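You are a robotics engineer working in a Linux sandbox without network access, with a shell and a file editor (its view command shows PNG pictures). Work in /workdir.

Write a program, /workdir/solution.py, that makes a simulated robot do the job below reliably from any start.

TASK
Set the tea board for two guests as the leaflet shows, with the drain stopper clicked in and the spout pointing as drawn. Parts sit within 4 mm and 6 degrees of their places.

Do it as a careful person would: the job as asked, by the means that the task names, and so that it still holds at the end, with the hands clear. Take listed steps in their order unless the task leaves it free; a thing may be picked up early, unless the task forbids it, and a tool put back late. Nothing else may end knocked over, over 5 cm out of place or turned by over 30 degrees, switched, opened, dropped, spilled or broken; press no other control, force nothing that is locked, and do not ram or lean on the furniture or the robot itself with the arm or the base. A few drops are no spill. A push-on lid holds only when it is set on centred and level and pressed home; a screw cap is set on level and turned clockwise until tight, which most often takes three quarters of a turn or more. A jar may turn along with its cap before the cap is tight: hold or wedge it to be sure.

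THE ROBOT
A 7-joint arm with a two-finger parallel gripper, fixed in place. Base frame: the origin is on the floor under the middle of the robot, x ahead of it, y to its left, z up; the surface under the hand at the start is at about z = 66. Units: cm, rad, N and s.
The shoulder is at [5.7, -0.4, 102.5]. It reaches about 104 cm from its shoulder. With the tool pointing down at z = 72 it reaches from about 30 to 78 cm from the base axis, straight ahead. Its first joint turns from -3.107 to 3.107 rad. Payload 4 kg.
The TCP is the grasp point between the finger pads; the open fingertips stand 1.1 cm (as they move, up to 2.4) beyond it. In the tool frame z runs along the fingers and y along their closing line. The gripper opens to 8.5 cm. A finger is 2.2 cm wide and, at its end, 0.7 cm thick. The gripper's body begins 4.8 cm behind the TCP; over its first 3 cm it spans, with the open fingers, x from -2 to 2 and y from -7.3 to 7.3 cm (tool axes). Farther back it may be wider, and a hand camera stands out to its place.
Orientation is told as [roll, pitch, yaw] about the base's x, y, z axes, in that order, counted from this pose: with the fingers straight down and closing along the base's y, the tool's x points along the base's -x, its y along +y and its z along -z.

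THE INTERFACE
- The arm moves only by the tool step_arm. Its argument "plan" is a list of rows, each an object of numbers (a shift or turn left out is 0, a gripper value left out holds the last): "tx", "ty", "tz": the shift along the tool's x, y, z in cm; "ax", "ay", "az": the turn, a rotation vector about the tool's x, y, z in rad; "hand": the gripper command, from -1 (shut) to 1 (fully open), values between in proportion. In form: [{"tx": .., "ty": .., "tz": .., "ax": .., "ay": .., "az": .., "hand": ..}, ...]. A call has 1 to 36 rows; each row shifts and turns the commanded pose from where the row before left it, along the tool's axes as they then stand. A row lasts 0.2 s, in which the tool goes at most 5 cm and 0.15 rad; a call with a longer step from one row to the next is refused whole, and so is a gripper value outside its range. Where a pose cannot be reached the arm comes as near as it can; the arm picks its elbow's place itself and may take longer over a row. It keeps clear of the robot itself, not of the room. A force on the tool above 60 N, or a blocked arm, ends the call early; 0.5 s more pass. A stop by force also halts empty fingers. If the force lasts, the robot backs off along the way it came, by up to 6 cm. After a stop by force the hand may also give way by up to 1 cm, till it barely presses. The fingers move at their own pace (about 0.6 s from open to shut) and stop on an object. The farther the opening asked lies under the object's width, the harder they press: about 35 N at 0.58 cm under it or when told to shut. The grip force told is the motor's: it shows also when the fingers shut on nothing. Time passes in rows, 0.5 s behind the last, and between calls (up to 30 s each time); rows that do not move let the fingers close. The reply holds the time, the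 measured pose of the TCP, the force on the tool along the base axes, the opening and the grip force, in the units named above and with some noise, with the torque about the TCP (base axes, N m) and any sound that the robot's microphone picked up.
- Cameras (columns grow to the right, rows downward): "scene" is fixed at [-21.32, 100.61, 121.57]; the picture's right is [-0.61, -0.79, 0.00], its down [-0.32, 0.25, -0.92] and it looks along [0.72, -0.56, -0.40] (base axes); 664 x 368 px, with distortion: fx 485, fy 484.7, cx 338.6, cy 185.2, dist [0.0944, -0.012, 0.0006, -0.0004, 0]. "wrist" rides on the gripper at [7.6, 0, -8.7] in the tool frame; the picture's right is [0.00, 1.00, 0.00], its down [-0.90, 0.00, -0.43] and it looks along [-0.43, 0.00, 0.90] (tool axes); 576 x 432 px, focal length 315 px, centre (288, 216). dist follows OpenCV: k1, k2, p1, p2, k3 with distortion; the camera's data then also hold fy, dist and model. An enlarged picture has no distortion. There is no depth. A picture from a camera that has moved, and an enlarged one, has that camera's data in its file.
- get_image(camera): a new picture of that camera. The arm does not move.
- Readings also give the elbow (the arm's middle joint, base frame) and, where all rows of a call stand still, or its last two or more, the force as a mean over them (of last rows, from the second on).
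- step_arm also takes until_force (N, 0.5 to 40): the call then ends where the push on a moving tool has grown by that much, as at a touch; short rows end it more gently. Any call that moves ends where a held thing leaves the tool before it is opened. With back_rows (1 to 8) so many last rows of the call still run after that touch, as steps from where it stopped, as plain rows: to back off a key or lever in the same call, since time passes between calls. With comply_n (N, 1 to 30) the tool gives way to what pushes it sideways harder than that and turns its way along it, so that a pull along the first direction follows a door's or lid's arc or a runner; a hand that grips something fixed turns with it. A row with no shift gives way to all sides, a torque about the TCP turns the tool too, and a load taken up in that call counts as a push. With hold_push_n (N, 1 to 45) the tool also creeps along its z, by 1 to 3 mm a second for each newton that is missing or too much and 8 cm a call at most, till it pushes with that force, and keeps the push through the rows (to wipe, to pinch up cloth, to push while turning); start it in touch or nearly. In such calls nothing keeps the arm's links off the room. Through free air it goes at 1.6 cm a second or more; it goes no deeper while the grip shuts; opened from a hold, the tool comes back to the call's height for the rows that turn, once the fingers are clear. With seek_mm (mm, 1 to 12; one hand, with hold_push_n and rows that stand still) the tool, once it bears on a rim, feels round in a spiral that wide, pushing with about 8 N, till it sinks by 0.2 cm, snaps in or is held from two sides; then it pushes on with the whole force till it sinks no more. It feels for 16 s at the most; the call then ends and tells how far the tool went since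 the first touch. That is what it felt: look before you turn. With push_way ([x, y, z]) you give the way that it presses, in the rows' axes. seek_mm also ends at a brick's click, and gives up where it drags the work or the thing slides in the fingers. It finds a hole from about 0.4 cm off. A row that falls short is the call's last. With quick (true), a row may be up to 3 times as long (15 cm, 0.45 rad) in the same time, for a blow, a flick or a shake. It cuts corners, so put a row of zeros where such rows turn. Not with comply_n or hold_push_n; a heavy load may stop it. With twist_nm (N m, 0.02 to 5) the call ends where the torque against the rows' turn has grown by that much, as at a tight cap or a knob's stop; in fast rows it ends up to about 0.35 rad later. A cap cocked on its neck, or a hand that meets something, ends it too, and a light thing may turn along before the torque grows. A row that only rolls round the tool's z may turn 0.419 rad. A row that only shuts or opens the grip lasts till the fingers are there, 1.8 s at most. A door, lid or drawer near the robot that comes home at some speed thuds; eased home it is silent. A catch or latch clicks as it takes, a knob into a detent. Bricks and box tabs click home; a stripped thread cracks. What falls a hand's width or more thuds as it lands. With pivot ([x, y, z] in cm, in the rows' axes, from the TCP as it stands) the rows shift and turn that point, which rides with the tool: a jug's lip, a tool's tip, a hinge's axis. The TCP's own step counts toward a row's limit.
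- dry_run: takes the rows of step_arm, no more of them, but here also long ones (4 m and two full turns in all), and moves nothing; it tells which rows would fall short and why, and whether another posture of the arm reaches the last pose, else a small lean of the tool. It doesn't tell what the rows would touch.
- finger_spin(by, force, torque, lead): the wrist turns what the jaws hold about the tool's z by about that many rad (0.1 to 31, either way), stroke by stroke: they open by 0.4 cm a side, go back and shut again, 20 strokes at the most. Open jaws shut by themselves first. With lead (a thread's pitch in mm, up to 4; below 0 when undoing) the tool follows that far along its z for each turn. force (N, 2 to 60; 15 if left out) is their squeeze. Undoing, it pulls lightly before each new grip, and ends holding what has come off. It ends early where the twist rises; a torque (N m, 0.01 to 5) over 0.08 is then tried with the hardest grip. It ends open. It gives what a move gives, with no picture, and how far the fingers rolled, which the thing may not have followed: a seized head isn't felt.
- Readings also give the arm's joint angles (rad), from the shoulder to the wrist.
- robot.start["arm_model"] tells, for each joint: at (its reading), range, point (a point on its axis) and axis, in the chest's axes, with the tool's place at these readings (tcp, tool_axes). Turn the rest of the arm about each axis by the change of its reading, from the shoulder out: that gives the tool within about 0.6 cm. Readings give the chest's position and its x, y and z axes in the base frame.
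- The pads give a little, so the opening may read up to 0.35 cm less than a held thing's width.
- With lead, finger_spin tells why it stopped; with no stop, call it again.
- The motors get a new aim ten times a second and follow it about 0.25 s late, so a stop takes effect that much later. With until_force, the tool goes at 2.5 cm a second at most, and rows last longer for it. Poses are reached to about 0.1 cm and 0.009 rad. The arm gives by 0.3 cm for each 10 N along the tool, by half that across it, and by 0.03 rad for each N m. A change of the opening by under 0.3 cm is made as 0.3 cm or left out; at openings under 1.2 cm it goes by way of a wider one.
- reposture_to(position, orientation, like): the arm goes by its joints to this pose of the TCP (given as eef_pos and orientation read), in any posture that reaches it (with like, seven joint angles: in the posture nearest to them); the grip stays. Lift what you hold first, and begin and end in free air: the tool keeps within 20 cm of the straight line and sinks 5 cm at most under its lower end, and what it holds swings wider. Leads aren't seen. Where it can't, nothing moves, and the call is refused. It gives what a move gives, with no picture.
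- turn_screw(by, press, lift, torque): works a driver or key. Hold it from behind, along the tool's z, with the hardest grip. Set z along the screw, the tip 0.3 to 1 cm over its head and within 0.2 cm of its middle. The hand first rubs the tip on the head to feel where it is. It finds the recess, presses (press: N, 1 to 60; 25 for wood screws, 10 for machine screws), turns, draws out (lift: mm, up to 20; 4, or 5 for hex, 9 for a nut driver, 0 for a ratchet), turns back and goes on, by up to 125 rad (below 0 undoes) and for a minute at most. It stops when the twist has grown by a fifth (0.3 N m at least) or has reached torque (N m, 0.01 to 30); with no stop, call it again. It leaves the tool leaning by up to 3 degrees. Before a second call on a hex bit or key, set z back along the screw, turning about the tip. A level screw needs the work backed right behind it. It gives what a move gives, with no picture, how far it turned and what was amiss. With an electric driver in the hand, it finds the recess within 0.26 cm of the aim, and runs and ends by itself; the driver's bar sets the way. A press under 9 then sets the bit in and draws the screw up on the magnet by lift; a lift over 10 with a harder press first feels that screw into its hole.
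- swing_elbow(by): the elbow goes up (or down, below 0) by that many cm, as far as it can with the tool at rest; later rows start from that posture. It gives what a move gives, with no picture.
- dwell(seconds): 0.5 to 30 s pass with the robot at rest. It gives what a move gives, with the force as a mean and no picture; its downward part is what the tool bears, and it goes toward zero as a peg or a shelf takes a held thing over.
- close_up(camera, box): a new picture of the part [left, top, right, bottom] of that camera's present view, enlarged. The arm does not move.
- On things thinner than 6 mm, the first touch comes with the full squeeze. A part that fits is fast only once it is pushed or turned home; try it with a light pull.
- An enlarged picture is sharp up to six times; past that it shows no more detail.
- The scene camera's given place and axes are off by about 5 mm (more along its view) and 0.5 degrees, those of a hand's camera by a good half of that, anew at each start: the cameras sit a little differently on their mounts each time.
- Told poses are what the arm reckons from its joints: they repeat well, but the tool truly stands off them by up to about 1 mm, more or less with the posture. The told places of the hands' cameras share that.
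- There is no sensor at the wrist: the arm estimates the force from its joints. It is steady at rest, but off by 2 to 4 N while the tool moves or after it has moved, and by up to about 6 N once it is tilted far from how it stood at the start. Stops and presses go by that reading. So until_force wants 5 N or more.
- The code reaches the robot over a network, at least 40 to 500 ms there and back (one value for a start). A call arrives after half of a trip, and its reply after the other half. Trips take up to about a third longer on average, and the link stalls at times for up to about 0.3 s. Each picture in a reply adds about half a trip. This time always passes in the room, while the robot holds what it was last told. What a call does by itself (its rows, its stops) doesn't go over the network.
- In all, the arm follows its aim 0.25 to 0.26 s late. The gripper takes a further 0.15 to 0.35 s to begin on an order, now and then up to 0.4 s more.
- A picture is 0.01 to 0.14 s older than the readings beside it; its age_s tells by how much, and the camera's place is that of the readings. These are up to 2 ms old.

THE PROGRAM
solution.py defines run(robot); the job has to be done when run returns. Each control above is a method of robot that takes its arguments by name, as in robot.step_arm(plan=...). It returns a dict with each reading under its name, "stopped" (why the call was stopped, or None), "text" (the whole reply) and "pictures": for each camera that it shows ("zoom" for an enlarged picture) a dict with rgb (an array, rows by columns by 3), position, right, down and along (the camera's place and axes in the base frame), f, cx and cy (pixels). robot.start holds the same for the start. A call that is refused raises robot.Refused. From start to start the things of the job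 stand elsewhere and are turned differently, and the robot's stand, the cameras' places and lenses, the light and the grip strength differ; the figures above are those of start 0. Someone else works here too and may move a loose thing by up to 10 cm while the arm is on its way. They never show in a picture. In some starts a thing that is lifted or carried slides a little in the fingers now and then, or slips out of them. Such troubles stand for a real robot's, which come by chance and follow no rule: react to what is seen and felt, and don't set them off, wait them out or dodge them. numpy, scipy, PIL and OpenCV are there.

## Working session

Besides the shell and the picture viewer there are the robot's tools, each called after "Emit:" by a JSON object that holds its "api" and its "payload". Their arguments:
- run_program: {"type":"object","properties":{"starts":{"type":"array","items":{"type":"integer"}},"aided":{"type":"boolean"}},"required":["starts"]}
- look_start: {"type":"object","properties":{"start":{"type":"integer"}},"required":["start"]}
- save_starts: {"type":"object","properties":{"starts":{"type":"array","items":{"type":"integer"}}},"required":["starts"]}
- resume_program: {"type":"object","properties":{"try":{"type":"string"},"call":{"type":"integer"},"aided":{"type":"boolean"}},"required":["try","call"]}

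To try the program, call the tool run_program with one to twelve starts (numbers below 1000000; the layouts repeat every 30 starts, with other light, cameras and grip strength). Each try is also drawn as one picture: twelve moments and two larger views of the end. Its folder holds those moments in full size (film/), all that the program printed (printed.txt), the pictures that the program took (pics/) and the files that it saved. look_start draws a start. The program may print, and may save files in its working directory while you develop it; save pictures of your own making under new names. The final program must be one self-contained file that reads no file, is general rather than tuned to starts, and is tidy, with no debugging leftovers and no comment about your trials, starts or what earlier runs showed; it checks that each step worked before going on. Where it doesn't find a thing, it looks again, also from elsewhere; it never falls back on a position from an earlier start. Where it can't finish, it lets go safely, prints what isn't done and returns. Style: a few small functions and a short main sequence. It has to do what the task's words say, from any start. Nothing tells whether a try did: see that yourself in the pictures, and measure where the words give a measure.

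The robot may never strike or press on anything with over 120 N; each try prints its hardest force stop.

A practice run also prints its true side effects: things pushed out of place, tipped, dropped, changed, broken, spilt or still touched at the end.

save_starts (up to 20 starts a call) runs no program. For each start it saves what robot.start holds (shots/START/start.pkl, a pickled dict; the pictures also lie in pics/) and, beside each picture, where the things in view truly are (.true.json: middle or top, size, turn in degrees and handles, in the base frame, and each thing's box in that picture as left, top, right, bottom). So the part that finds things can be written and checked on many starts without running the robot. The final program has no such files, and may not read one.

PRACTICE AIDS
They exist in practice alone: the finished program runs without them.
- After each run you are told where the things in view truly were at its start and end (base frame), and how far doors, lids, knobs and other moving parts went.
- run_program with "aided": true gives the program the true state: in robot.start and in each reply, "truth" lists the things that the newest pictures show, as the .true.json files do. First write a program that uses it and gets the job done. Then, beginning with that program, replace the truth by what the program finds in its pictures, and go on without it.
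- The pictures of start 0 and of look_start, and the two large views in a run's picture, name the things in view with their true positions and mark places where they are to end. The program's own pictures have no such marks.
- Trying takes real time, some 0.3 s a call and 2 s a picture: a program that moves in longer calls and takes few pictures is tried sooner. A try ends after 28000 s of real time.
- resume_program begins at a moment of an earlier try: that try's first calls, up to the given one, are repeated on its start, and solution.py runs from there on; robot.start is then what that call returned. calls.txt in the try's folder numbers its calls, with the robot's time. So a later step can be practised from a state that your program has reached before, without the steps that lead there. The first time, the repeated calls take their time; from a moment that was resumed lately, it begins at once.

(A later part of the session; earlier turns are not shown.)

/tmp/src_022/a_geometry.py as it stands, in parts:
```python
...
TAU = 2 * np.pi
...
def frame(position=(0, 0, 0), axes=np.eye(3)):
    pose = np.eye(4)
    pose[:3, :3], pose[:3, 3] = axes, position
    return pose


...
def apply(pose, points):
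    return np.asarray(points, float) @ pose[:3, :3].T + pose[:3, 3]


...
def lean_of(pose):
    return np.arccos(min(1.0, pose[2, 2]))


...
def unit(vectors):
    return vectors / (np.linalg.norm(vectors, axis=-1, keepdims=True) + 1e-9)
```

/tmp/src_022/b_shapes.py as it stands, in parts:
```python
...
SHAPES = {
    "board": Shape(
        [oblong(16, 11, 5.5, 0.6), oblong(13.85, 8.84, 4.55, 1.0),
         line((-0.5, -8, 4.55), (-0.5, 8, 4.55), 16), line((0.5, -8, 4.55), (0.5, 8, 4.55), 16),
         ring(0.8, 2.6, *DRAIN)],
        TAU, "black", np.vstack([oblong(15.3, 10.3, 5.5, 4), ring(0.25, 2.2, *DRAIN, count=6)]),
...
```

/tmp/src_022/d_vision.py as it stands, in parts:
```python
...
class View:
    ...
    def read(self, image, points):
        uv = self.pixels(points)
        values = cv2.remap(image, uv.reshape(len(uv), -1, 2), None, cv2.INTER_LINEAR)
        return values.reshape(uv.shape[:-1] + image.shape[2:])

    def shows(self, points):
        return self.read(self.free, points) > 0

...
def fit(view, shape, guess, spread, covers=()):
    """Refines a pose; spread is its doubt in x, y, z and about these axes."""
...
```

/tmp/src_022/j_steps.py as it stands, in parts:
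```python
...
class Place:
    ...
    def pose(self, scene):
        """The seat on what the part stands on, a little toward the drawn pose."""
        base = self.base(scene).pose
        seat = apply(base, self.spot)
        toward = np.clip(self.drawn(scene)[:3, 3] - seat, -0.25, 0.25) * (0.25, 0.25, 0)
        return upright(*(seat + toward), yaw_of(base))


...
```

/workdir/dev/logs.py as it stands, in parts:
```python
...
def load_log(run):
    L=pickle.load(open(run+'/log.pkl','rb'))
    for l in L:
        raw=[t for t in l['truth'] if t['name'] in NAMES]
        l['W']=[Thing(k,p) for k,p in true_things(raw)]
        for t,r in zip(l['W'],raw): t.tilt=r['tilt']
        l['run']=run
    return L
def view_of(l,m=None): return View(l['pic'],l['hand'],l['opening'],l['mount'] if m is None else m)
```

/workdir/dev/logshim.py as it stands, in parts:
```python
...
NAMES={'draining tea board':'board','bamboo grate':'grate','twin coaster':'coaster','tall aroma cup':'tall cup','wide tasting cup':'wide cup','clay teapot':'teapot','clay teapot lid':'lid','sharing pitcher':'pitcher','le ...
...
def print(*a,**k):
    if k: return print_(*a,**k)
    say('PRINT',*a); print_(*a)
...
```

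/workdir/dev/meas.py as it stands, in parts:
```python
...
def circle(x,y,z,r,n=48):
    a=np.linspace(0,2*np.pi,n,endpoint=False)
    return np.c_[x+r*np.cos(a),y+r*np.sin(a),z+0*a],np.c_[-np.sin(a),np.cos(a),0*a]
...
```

```bash
cd /workdir && cat dev/logs.py dev/ds.py dev/t_lying.py dev/t_heldpic.py dev/logshim.py dev/exp_drop.py dev/ed.py; ls runs | tail -50; grep -h "slipped" runs/*/printed.txt | sort | uniq -c
```

```text
from ds import *
np.set_printoptions(precision=2,suppress=True,linewidth=200)
def load_log(run):
    L=pickle.load(open(run+'/log.pkl','rb'))
    for l in L:
        raw=[t for t in l['truth'] if t['name'] in NAMES]
        l['W']=[Thing(k,p) for k,p in true_things(raw)]
        for t,r in zip(l['W'],raw): t.tilt=r['tilt']
        l['run']=run
    return L
def view_of(l,m=None): return View(l['pic'],l['hand'],l['opening'],l['mount'] if m is None else m)
import pickle,sys,time,numpy as np,cv2,glob
sys.path.insert(0,'dev')
from show import montage
exec(''.join(open(f).read() for f in sorted(glob.glob('src/[a-f]_*.py'))))
NAMES={'draining tea board':'board','bamboo grate':'grate','twin coaster':'coaster','tall aroma cup':'tall cup','wide tasting cup':'wide cup','clay teapot':'teapot','clay teapot lid':'lid','sharing pitcher':'pitcher','leaf sieve':'sieve','clay tortoise':'tortoise','drain stopper':'stopper','leaflet':'leaflet'}
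ORIGIN={'tortoise':(0,0.65,0),'leaflet':(0,-9.65,0),'teapot':(0.08,0,0)}
def true_things(T):
    out=[]
    for t in T:
        if t['name'] not in NAMES: continue
        k=NAMES[t['name']]
        out.append((k,upright(*t['centre'][:2],t['foot_top_z'][0],np.radians(t['yaw']))@frame(ORIGIN.get(k,(0,0,0)))))
    return out
def load(s,cal=False):
    d=pickle.load(open(f'runs/009_start{s}/views.pkl','rb'))
    tr=true_things([t for t in d['truth'] if t['name']!='leaflet']+[d['leaflet']])
    V={k:View(v,frame(v['p'],v['R']),8.53,np.eye(4)) for k,v in d.items() if len(k)==2}
    if cal:
        m,b=calibrate([V[k] for k in ('c0','c1','c2','s5','s7','s4')],tr[0][1])
        print(s,'mount',m[:3,3].round(2),Rotation.from_matrix(m[:3,:3]).as_rotvec().round(4),'board',(b[:3,3]-tr[0][1][:3,3]).round(2),round(wrap(yaw_of(b)-yaw_of(tr[0][1])),4))
        V={k:View(v,frame(v['p'],v['R']),8.53,m) for k,v in d.items() if len(k)==2}
    return V,tr
def overlay(view,items,scale=1,gamma=0.7):
    im=np.clip(255*(view.rgb/np.percentile(view.rgb,99.5))**gamma,0,255).astype('uint8').copy()
    im[view.free==0]=im[view.free==0]//2+np.uint8([0,0,90])
    im=cv2.resize(im,None,fx=scale,fy=scale,interpolation=cv2.INTER_CUBIC)
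    for k,pose in items:
        sc=Scan(view,SHAPES[k].edges,pose,0.1)
        for u,v in (view.pixels(sc.points)+.5)*scale: cv2.circle(im,(int(u),int(v)),1 if scale>1 else 0,(255,0,255),-1)
    return im
from logs import *
ims=[]
for a in sys.argv[1:]:
    run,k,i=a.split(':'); L=load_log('runs/'+run); c=[]
    for l in L:
        v=None
        for t in l['truth']:
            if NAMES.get(t['name'])==k and t['tilt']>20:
                v=v or view_of(l); d=np.linalg.norm(v.pose[:3,3]-t['centre'])
                if v.shows(np.array([t['centre']]))[0]: c.append((d,l['n'],v,t))
    c.sort(key=lambda x:x[:2]); d,n,v,t=c[int(i)]
    s=min(8,170/(v.focal*4/d)); im=overlay(v,[],s); u=(v.pixels(np.array([t['centre']]))[0]*s).astype(int); im=cv2.copyMakeBorder(im,400,400,400,400,0); r=200
    ims.append(im[u[1]+400-r:u[1]+400+r,u[0]+400-r:u[0]+400+r].copy()); cv2.putText(ims[-1],'%s %d d%d t%d'%(run,n,d,t['tilt']),(5,20),0,.6,(255,255,0))
while len(ims)%4: ims.append(0*ims[0])
cv2.imwrite('m.png',np.vstack([np.hstack(ims[i:i+4]) for i in range(0,len(ims),4)])[...,::-1])
from logs import *
ims=[]
for a in sys.argv[1:]:
    run,ns=a.split(':'); L=load_log('runs/'+run)
    for l in L:
        if str(l['n']) in ns.split(','):
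            v=view_of(l); k=l['held']; p=min([p for kk,p in l['things'] if kk==k],key=lambda p:np.linalg.norm(p[:3,3]-l['hand'][:3,3]))
            f=fit(v,SHAPES[k],p,(.1,.1,.08,.01,.01,0)); im=overlay(v,[(k,f.pose)],2.4)
            c=(v.pixels(apply(p,[(0,0,SHAPES[k].height/2)]))[0]*2.4).astype(int); im=cv2.copyMakeBorder(im,400,400,400,400,0); r=260
            ims.append(im[c[1]+400-r:c[1]+400+r,c[0]+400-r:c[0]+400+r].copy()); cv2.putText(ims[-1],'%s %d %.2f'%(run,l['n'],f.support),(5,20),0,.6,(255,255,0))
while len(ims)%3: ims.append(0*ims[0])
cv2.imwrite('m.png',np.vstack([np.hstack(ims[i:i+3]) for i in range(0,len(ims),3)])[...,::-1])


# ---- development only: logging
import pickle, traceback
NAMES={'draining tea board':'board','bamboo grate':'grate','twin coaster':'coaster','tall aroma cup':'tall cup','wide tasting cup':'wide cup','clay teapot':'teapot','clay teapot lid':'lid','sharing pitcher':'pitcher','leaf sieve':'sieve','clay tortoise':'tortoise','drain stopper':'stopper','leaflet':'leaflet'}
ORIGIN={'tortoise':(0,0.65,0),'leaflet':(0,-9.65,0),'teapot':(0.08,0,0)}
def true_things(T):
    out=[]
    for t in T:
        if t['name'] in NAMES:
            th=Thing(NAMES[t['name']],upright(*t['centre'][:2],t['foot_top_z'][0],np.radians(t['yaw']))@frame(ORIGIN.get(NAMES[t['name']],(0,0,0)))); th.raw=t; out.append(th)
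    return out
LOG=[]; DEV=open('dev.txt','w'); STATE={'clock':0,'truth':[],'n':0}
np.set_printoptions(precision=2,suppress=True)
def say(*a): print('%4d #%d'%(STATE['clock'],STATE['n']),*a,file=DEV,flush=True)
print_=print
def print(*a,**k):
    if k: return print_(*a,**k)
    say('PRINT',*a); print_(*a)
class Spy:
    def __init__(s,robot): s.r=robot; s.start=robot.start; s.Refused=robot.Refused
    def __getattr__(s,name):
        def call(**k):
            r=getattr(s.r,name)(**k); STATE['n']+=name!='dry_run'; STATE['clock']=r.get('clock',STATE['clock']); STATE['last']=r
            if 'joint angles' in r: STATE['joints']=r['joint angles']
            if r.get('stopped') and 'as was asked' not in r['stopped']: say('STOPPED',r['stopped'][:200],r.get('eef_pos'),r.get('joint angles'))
            if 'heard' in r: say('HEARD',r['heard'])
            if 'short' in r['text']: say('SHORT',[l[:200] for l in r['text'].split('\n') if 'short' in l],r.get('joint angles'))
            if name=='get_image': STATE['truth']=r.get('truth',[]); STATE['pic']=r['pictures']['wrist']
            return r
        return call
_look=Scene.look
def look(self):
    v=_look(self); import sys
    LOG.append(dict(tag=sys._getframe(1).f_code.co_name,pic=STATE['pic'],hand=self.arm.pose,opening=self.arm.opening,truth=STATE['truth'],mount=self.mount,n=STATE['n'],
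                    things=[(t.kind,t.pose.copy()) for t in self.things],held=self.arm.grasp.part.kind if self.arm.grasp else None))
    return v
Scene.look=look
def versus(thing):
    c=[t for t in true_things(STATE['truth']) if t.kind==thing.kind]
    if not c: return ''
    t=min(c,key=lambda t:apart(t.pose,thing.pose))
    return 'err %s yaw %.1f true tilt %d'%(thing.pose[:3,3]-t.pose[:3,3],np.degrees(wrap(yaw_of(thing.pose)-yaw_of(t.pose),thing.shape.period or 1e-6)),t.raw['tilt'])
_sfit=Scene.fit; SUP=[]
def sfit(self,*a,**k):
    f=_sfit(self,*a,**k); SUP.append('%.2f/%.1f'%(f.support,f.in_view)); return f
Scene.fit=sfit
_measure=Scene.measure
def measure(self,view,thing,*a,**k):
    import sys
    SUP.clear(); p=thing.pose; who=sys._getframe(1).f_code.co_name; ok='MISSED'
    try: _measure(self,view,thing,*a,**k); ok='ok'
    finally: say('   ',who,thing.kind,ok,SUP,'moved',thing.pose[:3,3]-p[:3,3],versus(thing))
Scene.measure=measure
_held=Scene.measure_held
def held(self,view):
    thing=self.arm.grasp.part; SUP.clear(); p=thing.pose; ok='MISSED'
    try: _held(self,view); ok='ok'
    finally: say('    held',thing.kind,ok,SUP,'moved',thing.pose[:3,3]-p[:3,3],'lean %.1f'%np.degrees(lean_of(thing.pose)),versus(thing),'w',self.arm.opening)
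Scene.measure_held=held
_pick=pick_up
def pick_up(scene,grasp):
    say('pick',grasp.part.kind,grasp.part.pose[:3,3],'grip %.1f'%grasp.grip.cost,'tilt %.2f cost %.1f gap %.1f'%(np.arcsin(grasp.hand[2,0]),grasp.cost,grasp.opening-grasp.grip.width)); return _pick(scene,grasp)
_lower=lower
def lower(scene,target,*a):
    ok=_lower(scene,target,*a); say('    touch',ok,(scene.arm.grasp.part.pose[:3,3]-target[:3,3]),np.array(STATE['joints'])); return ok
_sits=sits_right
def sits_right(scene,place,*a):
    ok=_sits(scene,place,*a); say('    sits',place.kind,ok,'%.2f'%error_of(place.part,place.pose(scene)) if place.part else ''); return ok
_sight=sightings
def sightings(views,kinds,*a):
    f=_sight(views,kinds,*a)
    for k in kinds: say('    sighted',k,[(round(float(s),2),*t.pose[:3,3].round(1).tolist(),round(np.degrees(yaw_of(t.pose)))) for s,t in f if t.kind==k][:3])
    return f
_search=search
def search(scene,thing):
    say('SEARCH',thing.kind,thing.pose[:3,3]); p=_search(scene,thing); say('FOUND',p[:3,3],versus(Thing(thing.kind,p))); return p
_mis=look_over
def look_over(scene,places):
    global attest
    _att=attest; sc=[]; n=len(LOG)
    def attest(*a): r=_att(*a); sc.append('%s %.2f'%(a[1].kind[:4],r)); return r
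    w=_mis(scene,places); attest=_att
    say('FINAL',[p.kind for p in places if not p.filled],' '.join(sc),'| err',' '.join('%s %.2f'%(p.kind[:4],0.4*error_of(p.part,p.drawn(scene))) for p in places))
    T={}
    for l in LOG[n:n+3]:
        for t in true_things(l['truth']): T[t.kind,round(t.pose[0,3]),round(t.pose[1,3])]=t
    T=list(T.values())
    if T:
        b=[t for t in T if t.kind=='board'][0]; out=[]
        for p in places:
            spot=np.array(p.spot)+(p.on.spot if p.on else 0); c=[t for t in T if t.kind==p.kind]
            if not c: continue
            t=min(c,key=lambda t:apart(t.pose,b.pose@frame(spot))); rel=np.linalg.inv(b.pose)@t.pose
            out.append((p.kind,np.hypot(*(rel[:2,3]-spot[:2])),abs(rel[2,3]-spot[2]),abs(np.degrees(wrap(yaw_of(rel),t.shape.period or 1e-6))),t.raw['tilt']))
        say('TRUE',' '.join('%s %.2f/%.2f/%d/%d'%o for o in out))
        print_('worst',len(out),*['%s %.2f'%(max(out,key=lambda o:o[i])[0],max(o[i] for o in out)) for i in (1,2,3,4)])
    return w
_run=run
def run(robot):
    try: _run(Spy(robot))
    except Exception: say(traceback.format_exc()); print_('CRASH')
    finally: pickle.dump(LOG,open('log.pkl','wb'))


# ---- experiment: how do dropped parts come to rest
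def run(robot):
    spy=Spy(robot); scene, places = Scene(Arm(spy)), leaflet_places()
    rng=np.random.default_rng(int(robot.start['eef_pos'][0]*100+robot.start['eef_pos'][1]*1000)%99991)
    try:
      survey(scene, [place.kind for place in places]); arm=scene.arm; out=[]
      for part in [t for t in scene.things if t.kind in ('stopper','pitcher','tall cup','wide cup','sieve','lid','teapot','tortoise')]:
        res=[]
        for k in range(3):
          try:
            place=Place(part.kind,apply(np.linalg.inv(scene.board.pose),part.pose[:3,3]),part=part)
            grasp,_=approach(scene,place); pick_up(scene,grasp); p0=grasp.origin
            h=rng.uniform(6,12); a=rng.uniform(0,TAU); t=rng.uniform(0.03,0.12)*(1+1.5*k)
            arm.follow([nudged(shifted(p0,UP*h),np.r_[0,0,0,t*np.cos(a),t*np.sin(a),0])@grasp.hand],2.3)
            arm.grasp=None; arm.set_opening(min(8.5,arm.opening+1.5)); spy.dwell(seconds=3); part.pose=p0
            scene.look_from(over(p0[:3,3],0,30))
            T=min([t for t in true_things(STATE['truth']) if t.kind==part.kind],key=lambda t:apart(t.pose,p0))
            res.append('h%d t%d->%d d%.1f'%(h,np.degrees(t),T.raw['tilt'],apart(T.pose,p0))); part.pose=upright(*T.pose[:2,3],66,yaw_of(T.pose))
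            if T.raw['tilt']>8:
                say('LYING',T.raw); c=np.r_[T.pose[:2,3],66]
                scene.views_from(beside(c,32)); scene.views_from([over(c,tn,17,0.3) for tn in (-1.2,0.,1.2)]); break
          except Trouble as e:
            res.append(str(e)[-22:]); 
            with suppress(Trouble): free_hand(scene)
            break
        out.append('%s: %s'%(part.kind,', '.join(res)))
      print_(' | '.join(out))
    finally: pickle.dump(LOG,open('log.pkl','wb'))
def edit(p,*pairs):
    s=open(p).read()
    for a,b in pairs:
        assert a in s,(p,a)
        s=s.replace(a,b)
    open(p,'w').write(s)
def between(p,a,b,new):
    s=open(p).read(); i=s.index(a); j=s.index(b,i) if b else len(s)
    open(p,'w').write(s[:i]+new+s[j:])
014_start9
015_start0
015_start17
015_start6
015_start9
016_start1
016_start10
016_start11
016_start3
016_start4
016_start5
016_start7
016_start8
017_start12
017_start13
017_start14
017_start15
017_start16
017_start18
017_start19
017_start2
018_start14
018_start2
019_start2
019_start4
020_start30
020_start31
020_start32
020_start33
020_start34
020_start35
020_start36
020_start37
020_start38
020_start39
021_start31
022_start40
022_start41
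022_start42
022_start43
022_start44
022_start45
022_start46
022_start47
022_start48
022_start49
023_start62
023_start63
023_start65
023_start68
      1 the coaster slipped out of the fingers
      3 the grate slipped out of the fingers
      2 the pitcher slipped out of the fingers
      2 the stopper slipped out of the fingers
      1 the teapot slipped out of the fingers
      1 the tortoise slipped out of the fingers
```

```bash
cd /workdir && grep -n "tall cup" runs/022_start42/dev.txt | tail -42 | cut -c1-220; for r in $(grep -l slipped runs/*/dev.txt); do echo $r; grep -B3 "left the tool\|slipped" $r | grep -v HEARD| cut -c1-200 | tail -4; done
```

```text
12:  48 #30     sighted tall cup [(0.88, 47.3, 46.7, 66.0, 0), (0.85, 48.4, 40.5, 66.0, 0), (0.34, 49.9, 30.1, 66.0, 0)]
150: 538 #309     approach tall cup ok ['0.94/0.9', '0.94/0.9'] moved [ 0.01  0.04 -0.  ] err [ 0.06  0.08 -0.  ] yaw -0.0 true tilt 0
151: 538 #309 pick tall cup [47.36 46.78 66.  ] grip 0.0 tilt 0.00 cost 0.5 gap 1.8
152: 541 #312     pick_up tall cup ok ['0.92/1.0', '0.91/1.0'] moved [ 0.04 -0.01 -0.  ] err [ 0.09  0.07 -0.  ] yaw -0.0 true tilt 0
153: 550 #317     held tall cup ok ['0.20/0.5', '0.81/0.6', '0.83/0.6'] moved [ 0.15  0.37 -0.89] lean 3.6 err [0.14 0.43 0.79] yaw -0.0 true tilt 0 w 3.25
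155: 551 #319     held tall cup ok ['0.77/0.6', '0.86/0.6', '0.90/0.6'] moved [ 0.06 -0.03 -0.67] lean 6.2 err [0.33 0.49 0.39] yaw -0.0 true tilt 4 w 3.25
157: 553 #321     held tall cup ok ['0.92/0.6', '0.93/0.6', '0.94/0.6'] moved [ 0.   -0.03  0.01] lean 0.2 err [0.16 0.26 0.28] yaw 0.0 true tilt 3 w 3.25
160: 568 #328     held tall cup ok ['0.81/0.7', '0.86/0.7', '0.88/0.7'] moved [0.02 0.08 0.05] lean 0.3 err [ 0.26 -0.16  0.29] yaw 0.0 true tilt 3 w 3.25
163: 578 #335     held tall cup ok ['0.87/0.7', '0.88/0.7', '0.85/0.7'] moved [ 0.03 -0.02 -0.01] lean 0.2 err [ 0.29 -0.08  0.35] yaw -0.0 true tilt 3 w 3.25
167: 590 #344     sits_right tall cup MISSED ['0.18/0.9', '0.16/1.0', '0.22/1.0'] moved [0. 0. 0.] err [-2.28  2.5  -0.3 ] yaw -0.0 true tilt 88
168: 590 #344 PRINT the tall cup is not where it was
169: 592 #345 SEARCH tall cup [60.02 42.2  72.4 ]
170: 599 #351     sighted tall cup [(0.19, 49.5, 42.3, 71.5, 0), (0.19, 52.1, 38.3, 66.0, 0), (0.18, 40.9, 35.2, 66.0, 0)]
171: 608 #357     sighted tall cup [(0.27, 61.3, 40.6, 71.5, 0), (0.25, 50.2, 40.6, 71.5, 0), (0.24, 50.4, 40.6, 72.4, 0)]
172: 646 #385     sighted tall cup [(0.35, 79.7, 54.5, 71.5, 0), (0.3, 79.3, 53.8, 72.4, 0), (0.3, -3.3, 77.3, 72.4, 0)]
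173: 646 #385 PRINT the tall cup was not found
174: 674 #388     approach tall cup MISSED ['0.07/0.9', '0.14/0.9', '0.19/1.0'] moved [0. 0. 0.] err [-2.28  2.5  -0.3 ] yaw -0.0 true tilt 88
175: 674 #388 PRINT the tall cup is not where it was
176: 677 #389 SEARCH tall cup [60.02 42.2  72.4 ]
177: 683 #395     sighted tall cup [(0.21, 49.5, 42.3, 71.5, 0), (0.18, 40.8, 34.8, 66.0, 0), (0.16, 50.7, 40.8, 71.5, 0)]
178: 690 #401     sighted tall cup [(0.28, 61.4, 40.7, 71.5, 0), (0.27, 50.2, 40.7, 71.5, 0), (0.25, 51.5, 38.6, 72.4, 0)]
179: 728 #429     sighted tall cup [(0.34, 79.6, 54.6, 71.5, 0), (0.33, 30.6, -32.2, 71.5, 0), (0.32, 78.2, 51.2, 72.4, 0)]
180: 728 #429 PRINT the tall cup was not found
181: 752 #432     approach tall cup MISSED ['0.09/0.9', '0.20/1.0', '0.18/1.0'] moved [0. 0. 0.] err [-2.28  2.5  -0.3 ] yaw -0.0 true tilt 88
182: 752 #432 PRINT the tall cup is not where it was
183: 754 #433 SEARCH tall cup [60.02 42.2  72.4 ]
184: 759 #439     sighted tall cup [(0.2, 51.1, 40.8, 72.4, 0), (0.2, 40.9, 34.8, 66.0, 0), (0.2, 49.6, 42.3, 71.5, 0)]
185: 768 #445     sighted tall cup [(0.24, 51.5, 38.6, 72.4, 0), (0.24, 50.1, 40.8, 71.5, 0), (0.24, 61.4, 40.5, 71.5, 0)]
186: 804 #473     sighted tall cup [(0.38, 79.3, 54.3, 72.4, 0), (0.3, 78.2, 51.0, 72.4, 0), (0.3, 30.5, -32.1, 71.5, 0)]
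187: 804 #473 PRINT the tall cup was not found
188: 829 #476     approach tall cup MISSED ['0.08/0.9', '0.21/1.0', '0.21/1.0'] moved [0. 0. 0.] err [-2.28  2.5  -0.3 ] yaw -0.0 true tilt 88
189: 829 #476 PRINT the tall cup is not where it was
190: 829 #476 PRINT the tall cup could not be set in its place
191: 831 #477 PRINT not done: tall cup, tall cup
runs/014_start6/dev.txt
 226 #134 pick stopper [62.9  34.12 68.14] tilt 0.00 cost 1.6 gap 1.8
 229 #137     pick_up stopper ok ['0.92/1.0', '0.92/1.0'] moved [-0.   -0.01 -0.  ] err [-0.2  -0.09  0.04] yaw 0.0 true tilt 0
 233 #140 STOPPED stopped in row 4: the held thing left the tool; the commanded pose is now the measured one [62.94, 34.08, 74.31] [0.518, 1.154, -0.052, 0.892, 0.054, 1.098, -0.065]
 233 #140 PRINT the stopper slipped out of the fingers
runs/015_start17/dev.txt
 231 #128 pick tortoise [71.35 15.73 71.47] tilt 0.00 cost 7.2 gap 1.8
 234 #131     pick_up tortoise ok ['0.74/1.0', '0.75/1.0', '0.68/1.0'] moved [ 0.   -0.03  0.  ] err [ 0.17  0.03 -0.03] yaw -0.2 true tilt 0
 239 #134 STOPPED stopped in row 4: the held thing left the tool; the commanded pose is now the measured one [71.35, 15.69, 77.17] [0.164, 1.148, -0.199, 0.824, 0.194, 1.182, 1.765]
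 239 #134 PRINT the tortoise slipped out of the fingers
runs/015_start6/dev.txt
 120 #57 pick grate [80.51  1.37 66.04] tilt 0.15 cost 2.7 gap 1.8
 123 #60     pick_up grate ok ['0.84/0.7', '0.84/0.7'] moved [-0.03 -0.06  0.04] err [-0.12 -0.09  0.08] yaw 0.0 true tilt 0
 130 #64 STOPPED stopped in row 5: the held thing left the tool; the commanded pose is now the measured one [76.72, 7.81, 78.0] [0.147, 1.108, 0.054, 0.88, -0.005, 1.002, -0.251]
 130 #64 PRINT the grate slipped out of the fingers
runs/016_start11/dev.txt
 208 #94     pick_up teapot ok ['0.63/1.0', '0.63/1.0', '0.55/1.0'] moved [-0.01 -0.02  0.  ] err [0.09 0.02 0.  ] yaw 0.6 true tilt 0
 215 #97 STOPPED stopped in row 4: the held thing left the tool; the commanded pose is now the measured one [51.46, 6.63, 72.41] [-0.047, 0.857, -0.288, 1.806, 0.429, 0.543, 0.347]
 215 #97 PRINT the teapot slipped out of the fingers
 217 #98 STOPPED stopped in row 5: the held thing left the tool; the commanded pose is now the measured one [51.44, 6.57, 76.38] [-0.075, 0.778, -0.33, 1.798, 0.394, 0.634, 0.379]
runs/017_start12/dev.txt
 340 #183 pick coaster [70.31  7.11 65.99] grip 0.0 tilt 0.00 cost 5.7 gap 1.8
 342 #186     pick_up coaster ok ['0.89/1.0', '0.89/1.0'] moved [-0.1   0.07 -0.02] err [-0.29 -0.02 -0.03] yaw 0.4 true tilt 0
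 349 #190 STOPPED stopped in row 8: the held thing left the tool; the commanded pose is now the measured one [68.35, 9.17, 78.39] [0.262, 1.011, 0.264, 1.094, -0.255, 1.058, -1.239]
 351 #191 PRINT the coaster slipped out of the fingers
runs/022_start41/dev.txt
 126 #57 pick grate [ 74.41 -14.21  66.  ] grip 0.0 tilt 0.00 cost 2.5 gap 1.8
 130 #60     pick_up grate ok ['0.94/0.7', '0.94/0.7'] moved [-0.03 -0.02  0.02] err [-0.02 -0.03  0.02] yaw -0.1 true tilt 0
 136 #64 STOPPED stopped in row 6: the held thing left the tool; the commanded pose is now the measured one [73.7, -12.14, 79.64] [-0.197, 1.164, -0.061, 0.686, 0.058, 1.295, 0.49]
 138 #65 PRINT the grate slipped out of the fingers
runs/022_start42/dev.txt
 264 #130 pick pitcher [70.13 -3.28 66.  ] grip 0.0 tilt 0.15 cost 0.6 gap 1.8
 266 #133     pick_up pitcher ok ['0.94/0.9', '0.94/0.9'] moved [-0.04 -0.    0.  ] err [-0.01  0.02  0.  ] yaw -0.0 true tilt 0
 275 #137 STOPPED stopped in row 6: the held thing left the tool; the commanded pose is now the measured one [70.57, -1.06, 81.68] [-0.058, 0.906, -0.068, 1.208, 0.052, 0.88, 0.014]
 276 #138 PRINT the pitcher slipped out of the fingers
runs/022_start45/dev.txt
  77 #32 pick stopper [33.99  6.3  66.  ] grip 0.0 tilt -0.30 cost 1.5 gap 1.8
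  80 #35     pick_up stopper ok ['0.89/1.0', '0.88/1.0'] moved [-0.1   0.    0.01] err [-0.11  0.    0.01] yaw 0.0 true tilt 0
  87 #39 STOPPED stopped in row 5: the held thing left the tool; the commanded pose is now the measured one [36.14, 7.27, 77.37] [0.199, 0.679, -0.035, 2.014, 0.017, 0.745, -0.052]
  88 #40 PRINT the stopper slipped out of the fingers
runs/022_start46/dev.txt
 140 #57 pick grate [76.78 -7.82 66.02] grip 0.0 tilt 0.15 cost 2.5 gap 1.8
 144 #60     pick_up grate ok ['0.96/0.8', '0.96/0.8'] moved [0.01 0.01 0.03] err [-0.01  0.09  0.06] yaw 0.3 true tilt 0
 153 #64 STOPPED stopped in row 7: the held thing left the tool; the commanded pose is now the measured one [75.37, -4.43, 79.81] [-0.051, 1.047, 0.014, 0.953, 0.014, 0.997, -0.183]
 155 #65 PRINT the grate slipped out of the fingers
runs/022_start49/dev.txt
 285 #129 pick pitcher [52.49  0.36 66.  ] grip 0.0 tilt 0.00 cost 0.5 gap 1.8
 289 #132     pick_up pitcher ok ['0.86/1.0', '0.86/1.0'] moved [ 0.02  0.01 -0.01] err [ 0.    0.07 -0.  ] yaw 0.0 true tilt 0
 297 #136 STOPPED stopped in row 5: the held thing left the tool; the commanded pose is now the measured one [52.54, 0.31, 83.86] [-0.106, 0.623, -0.168, 1.731, 0.134, 0.801, -0.126]
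 299 #137 PRINT the pitcher slipped out of the fingers
```

```bash
cd /workdir && cat > dev/t_prof.py <<'EOF'
from logs import *
def lying_views(run,k):
    L=load_log('runs/'+run); c=[]
    for l in L:
        v=None
        for t in l['truth']:
            if NAMES.get(t['name'])==k and t['tilt']>20 and l['held']!=k:
                v=v or view_of(l); d=np.linalg.norm(v.pose[:3,3]-t['centre'])
                if v.shows(np.array([t['centre']]))[0]: c.append((d,l['n'],v,t))
    c.sort(key=lambda x:x[:2]); return c
if __name__=='__main__':
  for run in sorted(glob.glob('runs/02[23]*')):
    run=run[5:]
    for k in ('stopper','pitcher','tall cup','sieve','wide cup','lid'):
        c=lying_views(run,k)
        seen={}
        for d,n,v,t in c: seen.setdefault((t['tilt'],round(t['centre'][0]),round(t['centre'][1])),[]).append((round(d),n,t))
        for key,vs in seen.items(): print(run,k,key,len(vs),[x[:2] for x in vs[:4]],{a:b for a,b in vs[0][2].items() if a not in('name','box')})
EOF
export OMP_NUM_THREADS=1; python3 dev/t_prof.py | cut -c1-330
```

```text
022_start42 tall cup (88, 62, 40) 34 [(24, 349), (24, 393), (24, 437), (25, 351)] {'centre': [62.3, 39.7, 74.4], 'size': [3.4, 3.2, 5.2], 'yaw': -131.0, 'tilt': 88, 'foot_top_z': [72.7, 76.2]}
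022_start45 stopper (90, 34, 7) 10 [(14, 94), (14, 107), (22, 104), (22, 91)] {'centre': [33.6, 7.2, 67.2], 'size': [2.4, 2.4, 1.9], 'yaw': -2.0, 'tilt': 90, 'foot_top_z': [65.6, 68.9]}
022_start45 stopper (44, 34, 6) 15 [(14, 71), (15, 78), (22, 59), (22, 68)] {'centre': [34.2, 6.5, 67.2], 'size': [2.4, 2.4, 1.9], 'yaw': 6.0, 'tilt': 44, 'foot_top_z': [65.4, 68.9]}
022_start49 pitcher (83, 52, -7) 34 [(32, 145), (32, 189), (32, 233), (32, 143)] {'centre': [52.5, -6.9, 68.8], 'size': [5.6, 5.6, 6.6], 'yaw': -40.0, 'tilt': 83, 'foot_top_z': [65.2, 72.4]}
023_start62 stopper (180, 64, -3) 9 [(18, 124), (20, 54), (22, 56), (22, 52)] {'centre': [63.5, -2.8, 66.9], 'size': [2.4, 2.4, 1.9], 'yaw': -40.0, 'tilt': 180, 'foot_top_z': [66.0, 67.9]}
023_start62 stopper (180, 66, -3) 71 [(21, 141), (21, 145), (21, 143), (24, 381)] {'centre': [65.8, -3.1, 66.9], 'size': [2.4, 2.4, 1.9], 'yaw': -55.0, 'tilt': 180, 'foot_top_z': [66.0, 67.9]}
023_start62 pitcher (83, 62, -1) 79 [(18, 145), (18, 143), (18, 141), (23, 381)] {'centre': [61.7, -1.1, 68.8], 'size': [5.6, 5.6, 6.6], 'yaw': -76.0, 'tilt': 83, 'foot_top_z': [64.6, 73.0]}
023_start62 tall cup (89, 39, 33) 92 [(15, 78), (17, 80), (19, 82), (20, 114)] {'centre': [39.0, 32.6, 67.6], 'size': [3.4, 3.2, 5.2], 'yaw': -164.0, 'tilt': 89, 'foot_top_z': [65.4, 69.7]}
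023_start62 tall cup (89, 36, 23) 71 [(17, 112), (17, 114), (25, 119), (25, 338)] {'centre': [35.5, 22.6, 67.6], 'size': [3.4, 3.2, 5.2], 'yaw': -96.0, 'tilt': 89, 'foot_top_z': [65.4, 69.7]}
023_start63 tall cup (89, 42, 47) 64 [(15, 115), (16, 98), (19, 117), (19, 119)] {'centre': [41.6, 46.8, 67.6], 'size': [3.4, 3.2, 5.2], 'yaw': -146.0, 'tilt': 89, 'foot_top_z': [65.2, 69.9]}
023_start63 tall cup (89, 41, 47) 13 [(16, 84), (19, 69), (19, 67), (19, 71)] {'centre': [41.3, 46.6, 67.6], 'size': [3.4, 3.2, 5.2], 'yaw': -157.0, 'tilt': 89, 'foot_top_z': [65.2, 69.9]}
023_start63 tall cup (89, 36, 47) 62 [(17, 115), (20, 119), (20, 117), (28, 147)] {'centre': [35.6, 46.9, 67.6], 'size': [3.4, 3.2, 5.2], 'yaw': -149.0, 'tilt': 89, 'foot_top_z': [65.4, 69.7]}
023_start65 stopper (180, 30, 7) 134 [(85, 382), (85, 368), (88, 403), (89, 240)] {'centre': [30.4, 6.9, 0.9], 'size': [2.4, 2.4, 1.9], 'yaw': 53.0, 'tilt': 180, 'foot_top_z': [0.0, 1.9]}
023_start65 pitcher (168, 65, -19) 26 [(18, 192), (18, 190), (18, 188), (28, 263)] {'centre': [65.3, -18.9, 69.8], 'size': [5.6, 5.6, 6.6], 'yaw': 140.0, 'tilt': 168, 'foot_top_z': [65.9, 73.7]}
023_start65 tall cup (89, 42, 62) 27 [(16, 121), (16, 119), (16, 123), (29, 111)] {'centre': [42.4, 62.1, 67.6], 'size': [3.4, 3.2, 5.2], 'yaw': 24.0, 'tilt': 89, 'foot_top_z': [65.9, 69.2]}
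023_start65 sieve (180, 53, -4) 7 [(18, 403), (20, 401), (20, 399), (30, 391)] {'centre': [53.4, -3.7, 67.3], 'size': [5.7, 5.7, 2.7], 'yaw': -115.0, 'tilt': 180, 'foot_top_z': [66.0, 68.7]}
023_start68 stopper (180, 69, 20) 53 [(20, 56), (20, 52), (20, 54), (22, 264)] {'centre': [69.4, 19.6, 66.9], 'size': [2.4, 2.4, 1.9], 'yaw': -158.0, 'tilt': 180, 'foot_top_z': [66.0, 67.9]}
023_start68 pitcher (85, 59, -8) 64 [(18, 132), (18, 136), (19, 134), (22, 350)] {'centre': [59.0, -7.8, 68.7], 'size': [5.6, 5.6, 6.6], 'yaw': 143.0, 'tilt': 85, 'foot_top_z': [64.5, 73.0]}
023_start68 tall cup (89, 37, 52) 49 [(15, 92), (16, 96), (16, 94), (19, 155)] {'centre': [37.4, 51.6, 67.6], 'size': [3.4, 3.2, 5.2], 'yaw': -128.0, 'tilt': 89, 'foot_top_z': [65.2, 69.9]}
023_start68 tall cup (89, 36, 36) 48 [(16, 172), (16, 174), (18, 176), (26, 178)] {'centre': [36.4, 36.3, 67.6], 'size': [3.4, 3.2, 5.2], 'yaw': 131.0, 'tilt': 89, 'foot_top_z': [65.4, 69.7]}
023_start68 sieve (50, 2, -32) 83 [(105, 132), (106, 134), (111, 350), (113, 176)] {'centre': [1.8, -31.8, 2.0], 'size': [5.7, 5.7, 2.7], 'yaw': 3.0, 'tilt': 50, 'foot_top_z': [-1.8, 5.8]}
```

```bash
cd /workdir && cat > dev/t_prof2.py <<'EOF'
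from t_prof import *
def pose_of(k,t,heading):
    R=Rotation.from_euler('yz',[np.radians(t['tilt']),heading]).as_matrix()
    return frame(np.array(t['centre'])-R[:,2]*t['size'][2]/2,R)
def best_pose(k,v,t):
    fs=[fit(v,SHAPES[k],pose_of(k,t,h),(.1,.1,.03,.02,.02,.08)) for h in np.arange(0,TAU,0.12)]
    return max(fs,key=lambda f:f.support)
def rect(v,k,pose,H,R,s=70):
    zs=np.arange(-0.7,H+0.9,1/s); rs=np.arange(-R-.5,R+.5,1/s)
    core=apply(pose,np.c_[0*zs,0*zs,zs]); n=unit(np.cross(pose[:3,2],unit(v.pose[:3,3]-core)))
    im=v.read(v.rgb,core[:,None]+rs[None,:,None]*n[:,None]); im=np.clip(255*(im/np.percentile(im,99.5))**.9,0,255).astype('uint8').copy()
    for z in np.arange(0,H+.1,1.): 
        for r in np.arange(-3,3.1,.5): cv2.circle(im,(int((r+R+.5)*s),int((z+.7)*s)),2 if r%1==0 else 1,(255,0,0),-1)
    return im[::-1]
if __name__=='__main__':
  ims=[]
  for a in sys.argv[1:]:
    run,k,n=a.split(':')[:3]; x=float(a.split(':')[3]) if a.count(':')>2 else None
    d,n,v,t=[c for c in lying_views(run,k) if c[1]==int(n) and (x is None or abs(c[3]['centre'][0]-x)<.7)][0]; f=best_pose(k,v,t)
    e=unit(v.pose[:3,3]-t['centre'])
    print(a,'%.2f'%f.support,'view angle to axis %.0f'%np.degrees(np.arccos(e@f.pose[:3,2])),np.degrees(lean_of(f.pose)))
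    ims.append(rect(v,k,f.pose,t['size'][2],t['size'][0]/2,s=int(500/(t['size'][2]+1.6))))
  h=max(i.shape[0] for i in ims); cv2.imwrite('m.png',np.hstack([cv2.copyMakeBorder(i,0,h-i.shape[0],0,6,0) for i in ims])[...,::-1])
EOF
export OMP_NUM_THREADS=1; python3 dev/t_prof2.py "023_start62:tall cup:78:39" "023_start63:tall cup:115:41.6" "023_start65:tall cup:121" "023_start68:tall cup:92:37.4" "023_start68:tall cup:172:36.4"
```

```text
023_start62:tall cup:78:39 0.35 view angle to axis 90 88.67993505641881
023_start63:tall cup:115:41.6 0.34 view angle to axis 90 88.77308979400125
023_start65:tall cup:121 0.35 view angle to axis 90 89.06465511071376
023_start68:tall cup:92:37.4 0.38 view angle to axis 87 89.08506601978556
023_start68:tall cup:172:36.4 0.40 view angle to axis 87 89.05749985032274
```

View /workdir/m.png

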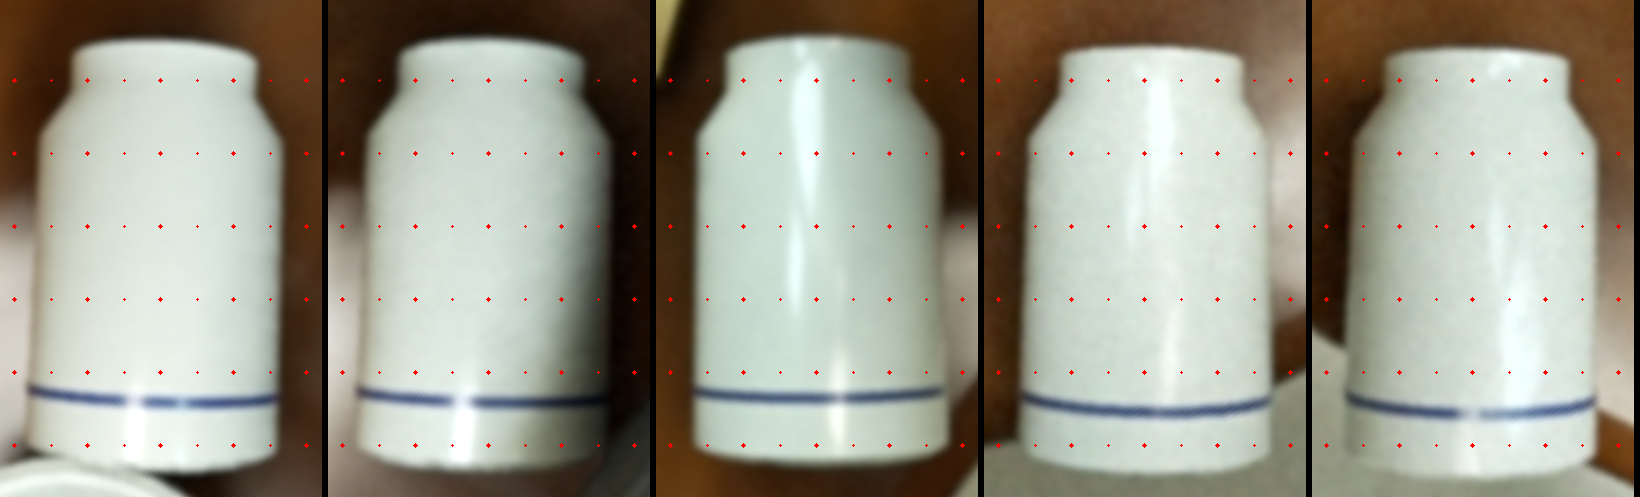

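```bash
cd /workdir && export OMP_NUM_THREADS=1; python3 dev/t_prof2.py "023_start62:pitcher:145" "023_start62:pitcher:143" "023_start68:pitcher:132" "023_start68:pitcher:136" && cp m.png m1.png && python3 dev/t_lying.py 022_start45:stopper:0 022_start45:stopper:1 022_start45:stopper:2 022_start45:stopper:3 022_start45:stopper:5 022_start45:stopper:7 023_start62:stopper:0 023_start68:stopper:1 023_start65:sieve:0 023_start65:sieve:1 023_start65:sieve:2 023_start65:sieve:3
```

```text
023_start62:pitcher:145 0.80 view angle to axis 79 80.20315655741038
023_start62:pitcher:143 0.92 view angle to axis 79 82.05175354350375
023_start68:pitcher:132 0.38 view angle to axis 84 85.24376274921875
023_start68:pitcher:136 0.40 view angle to axis 87 85.29370259124143
```

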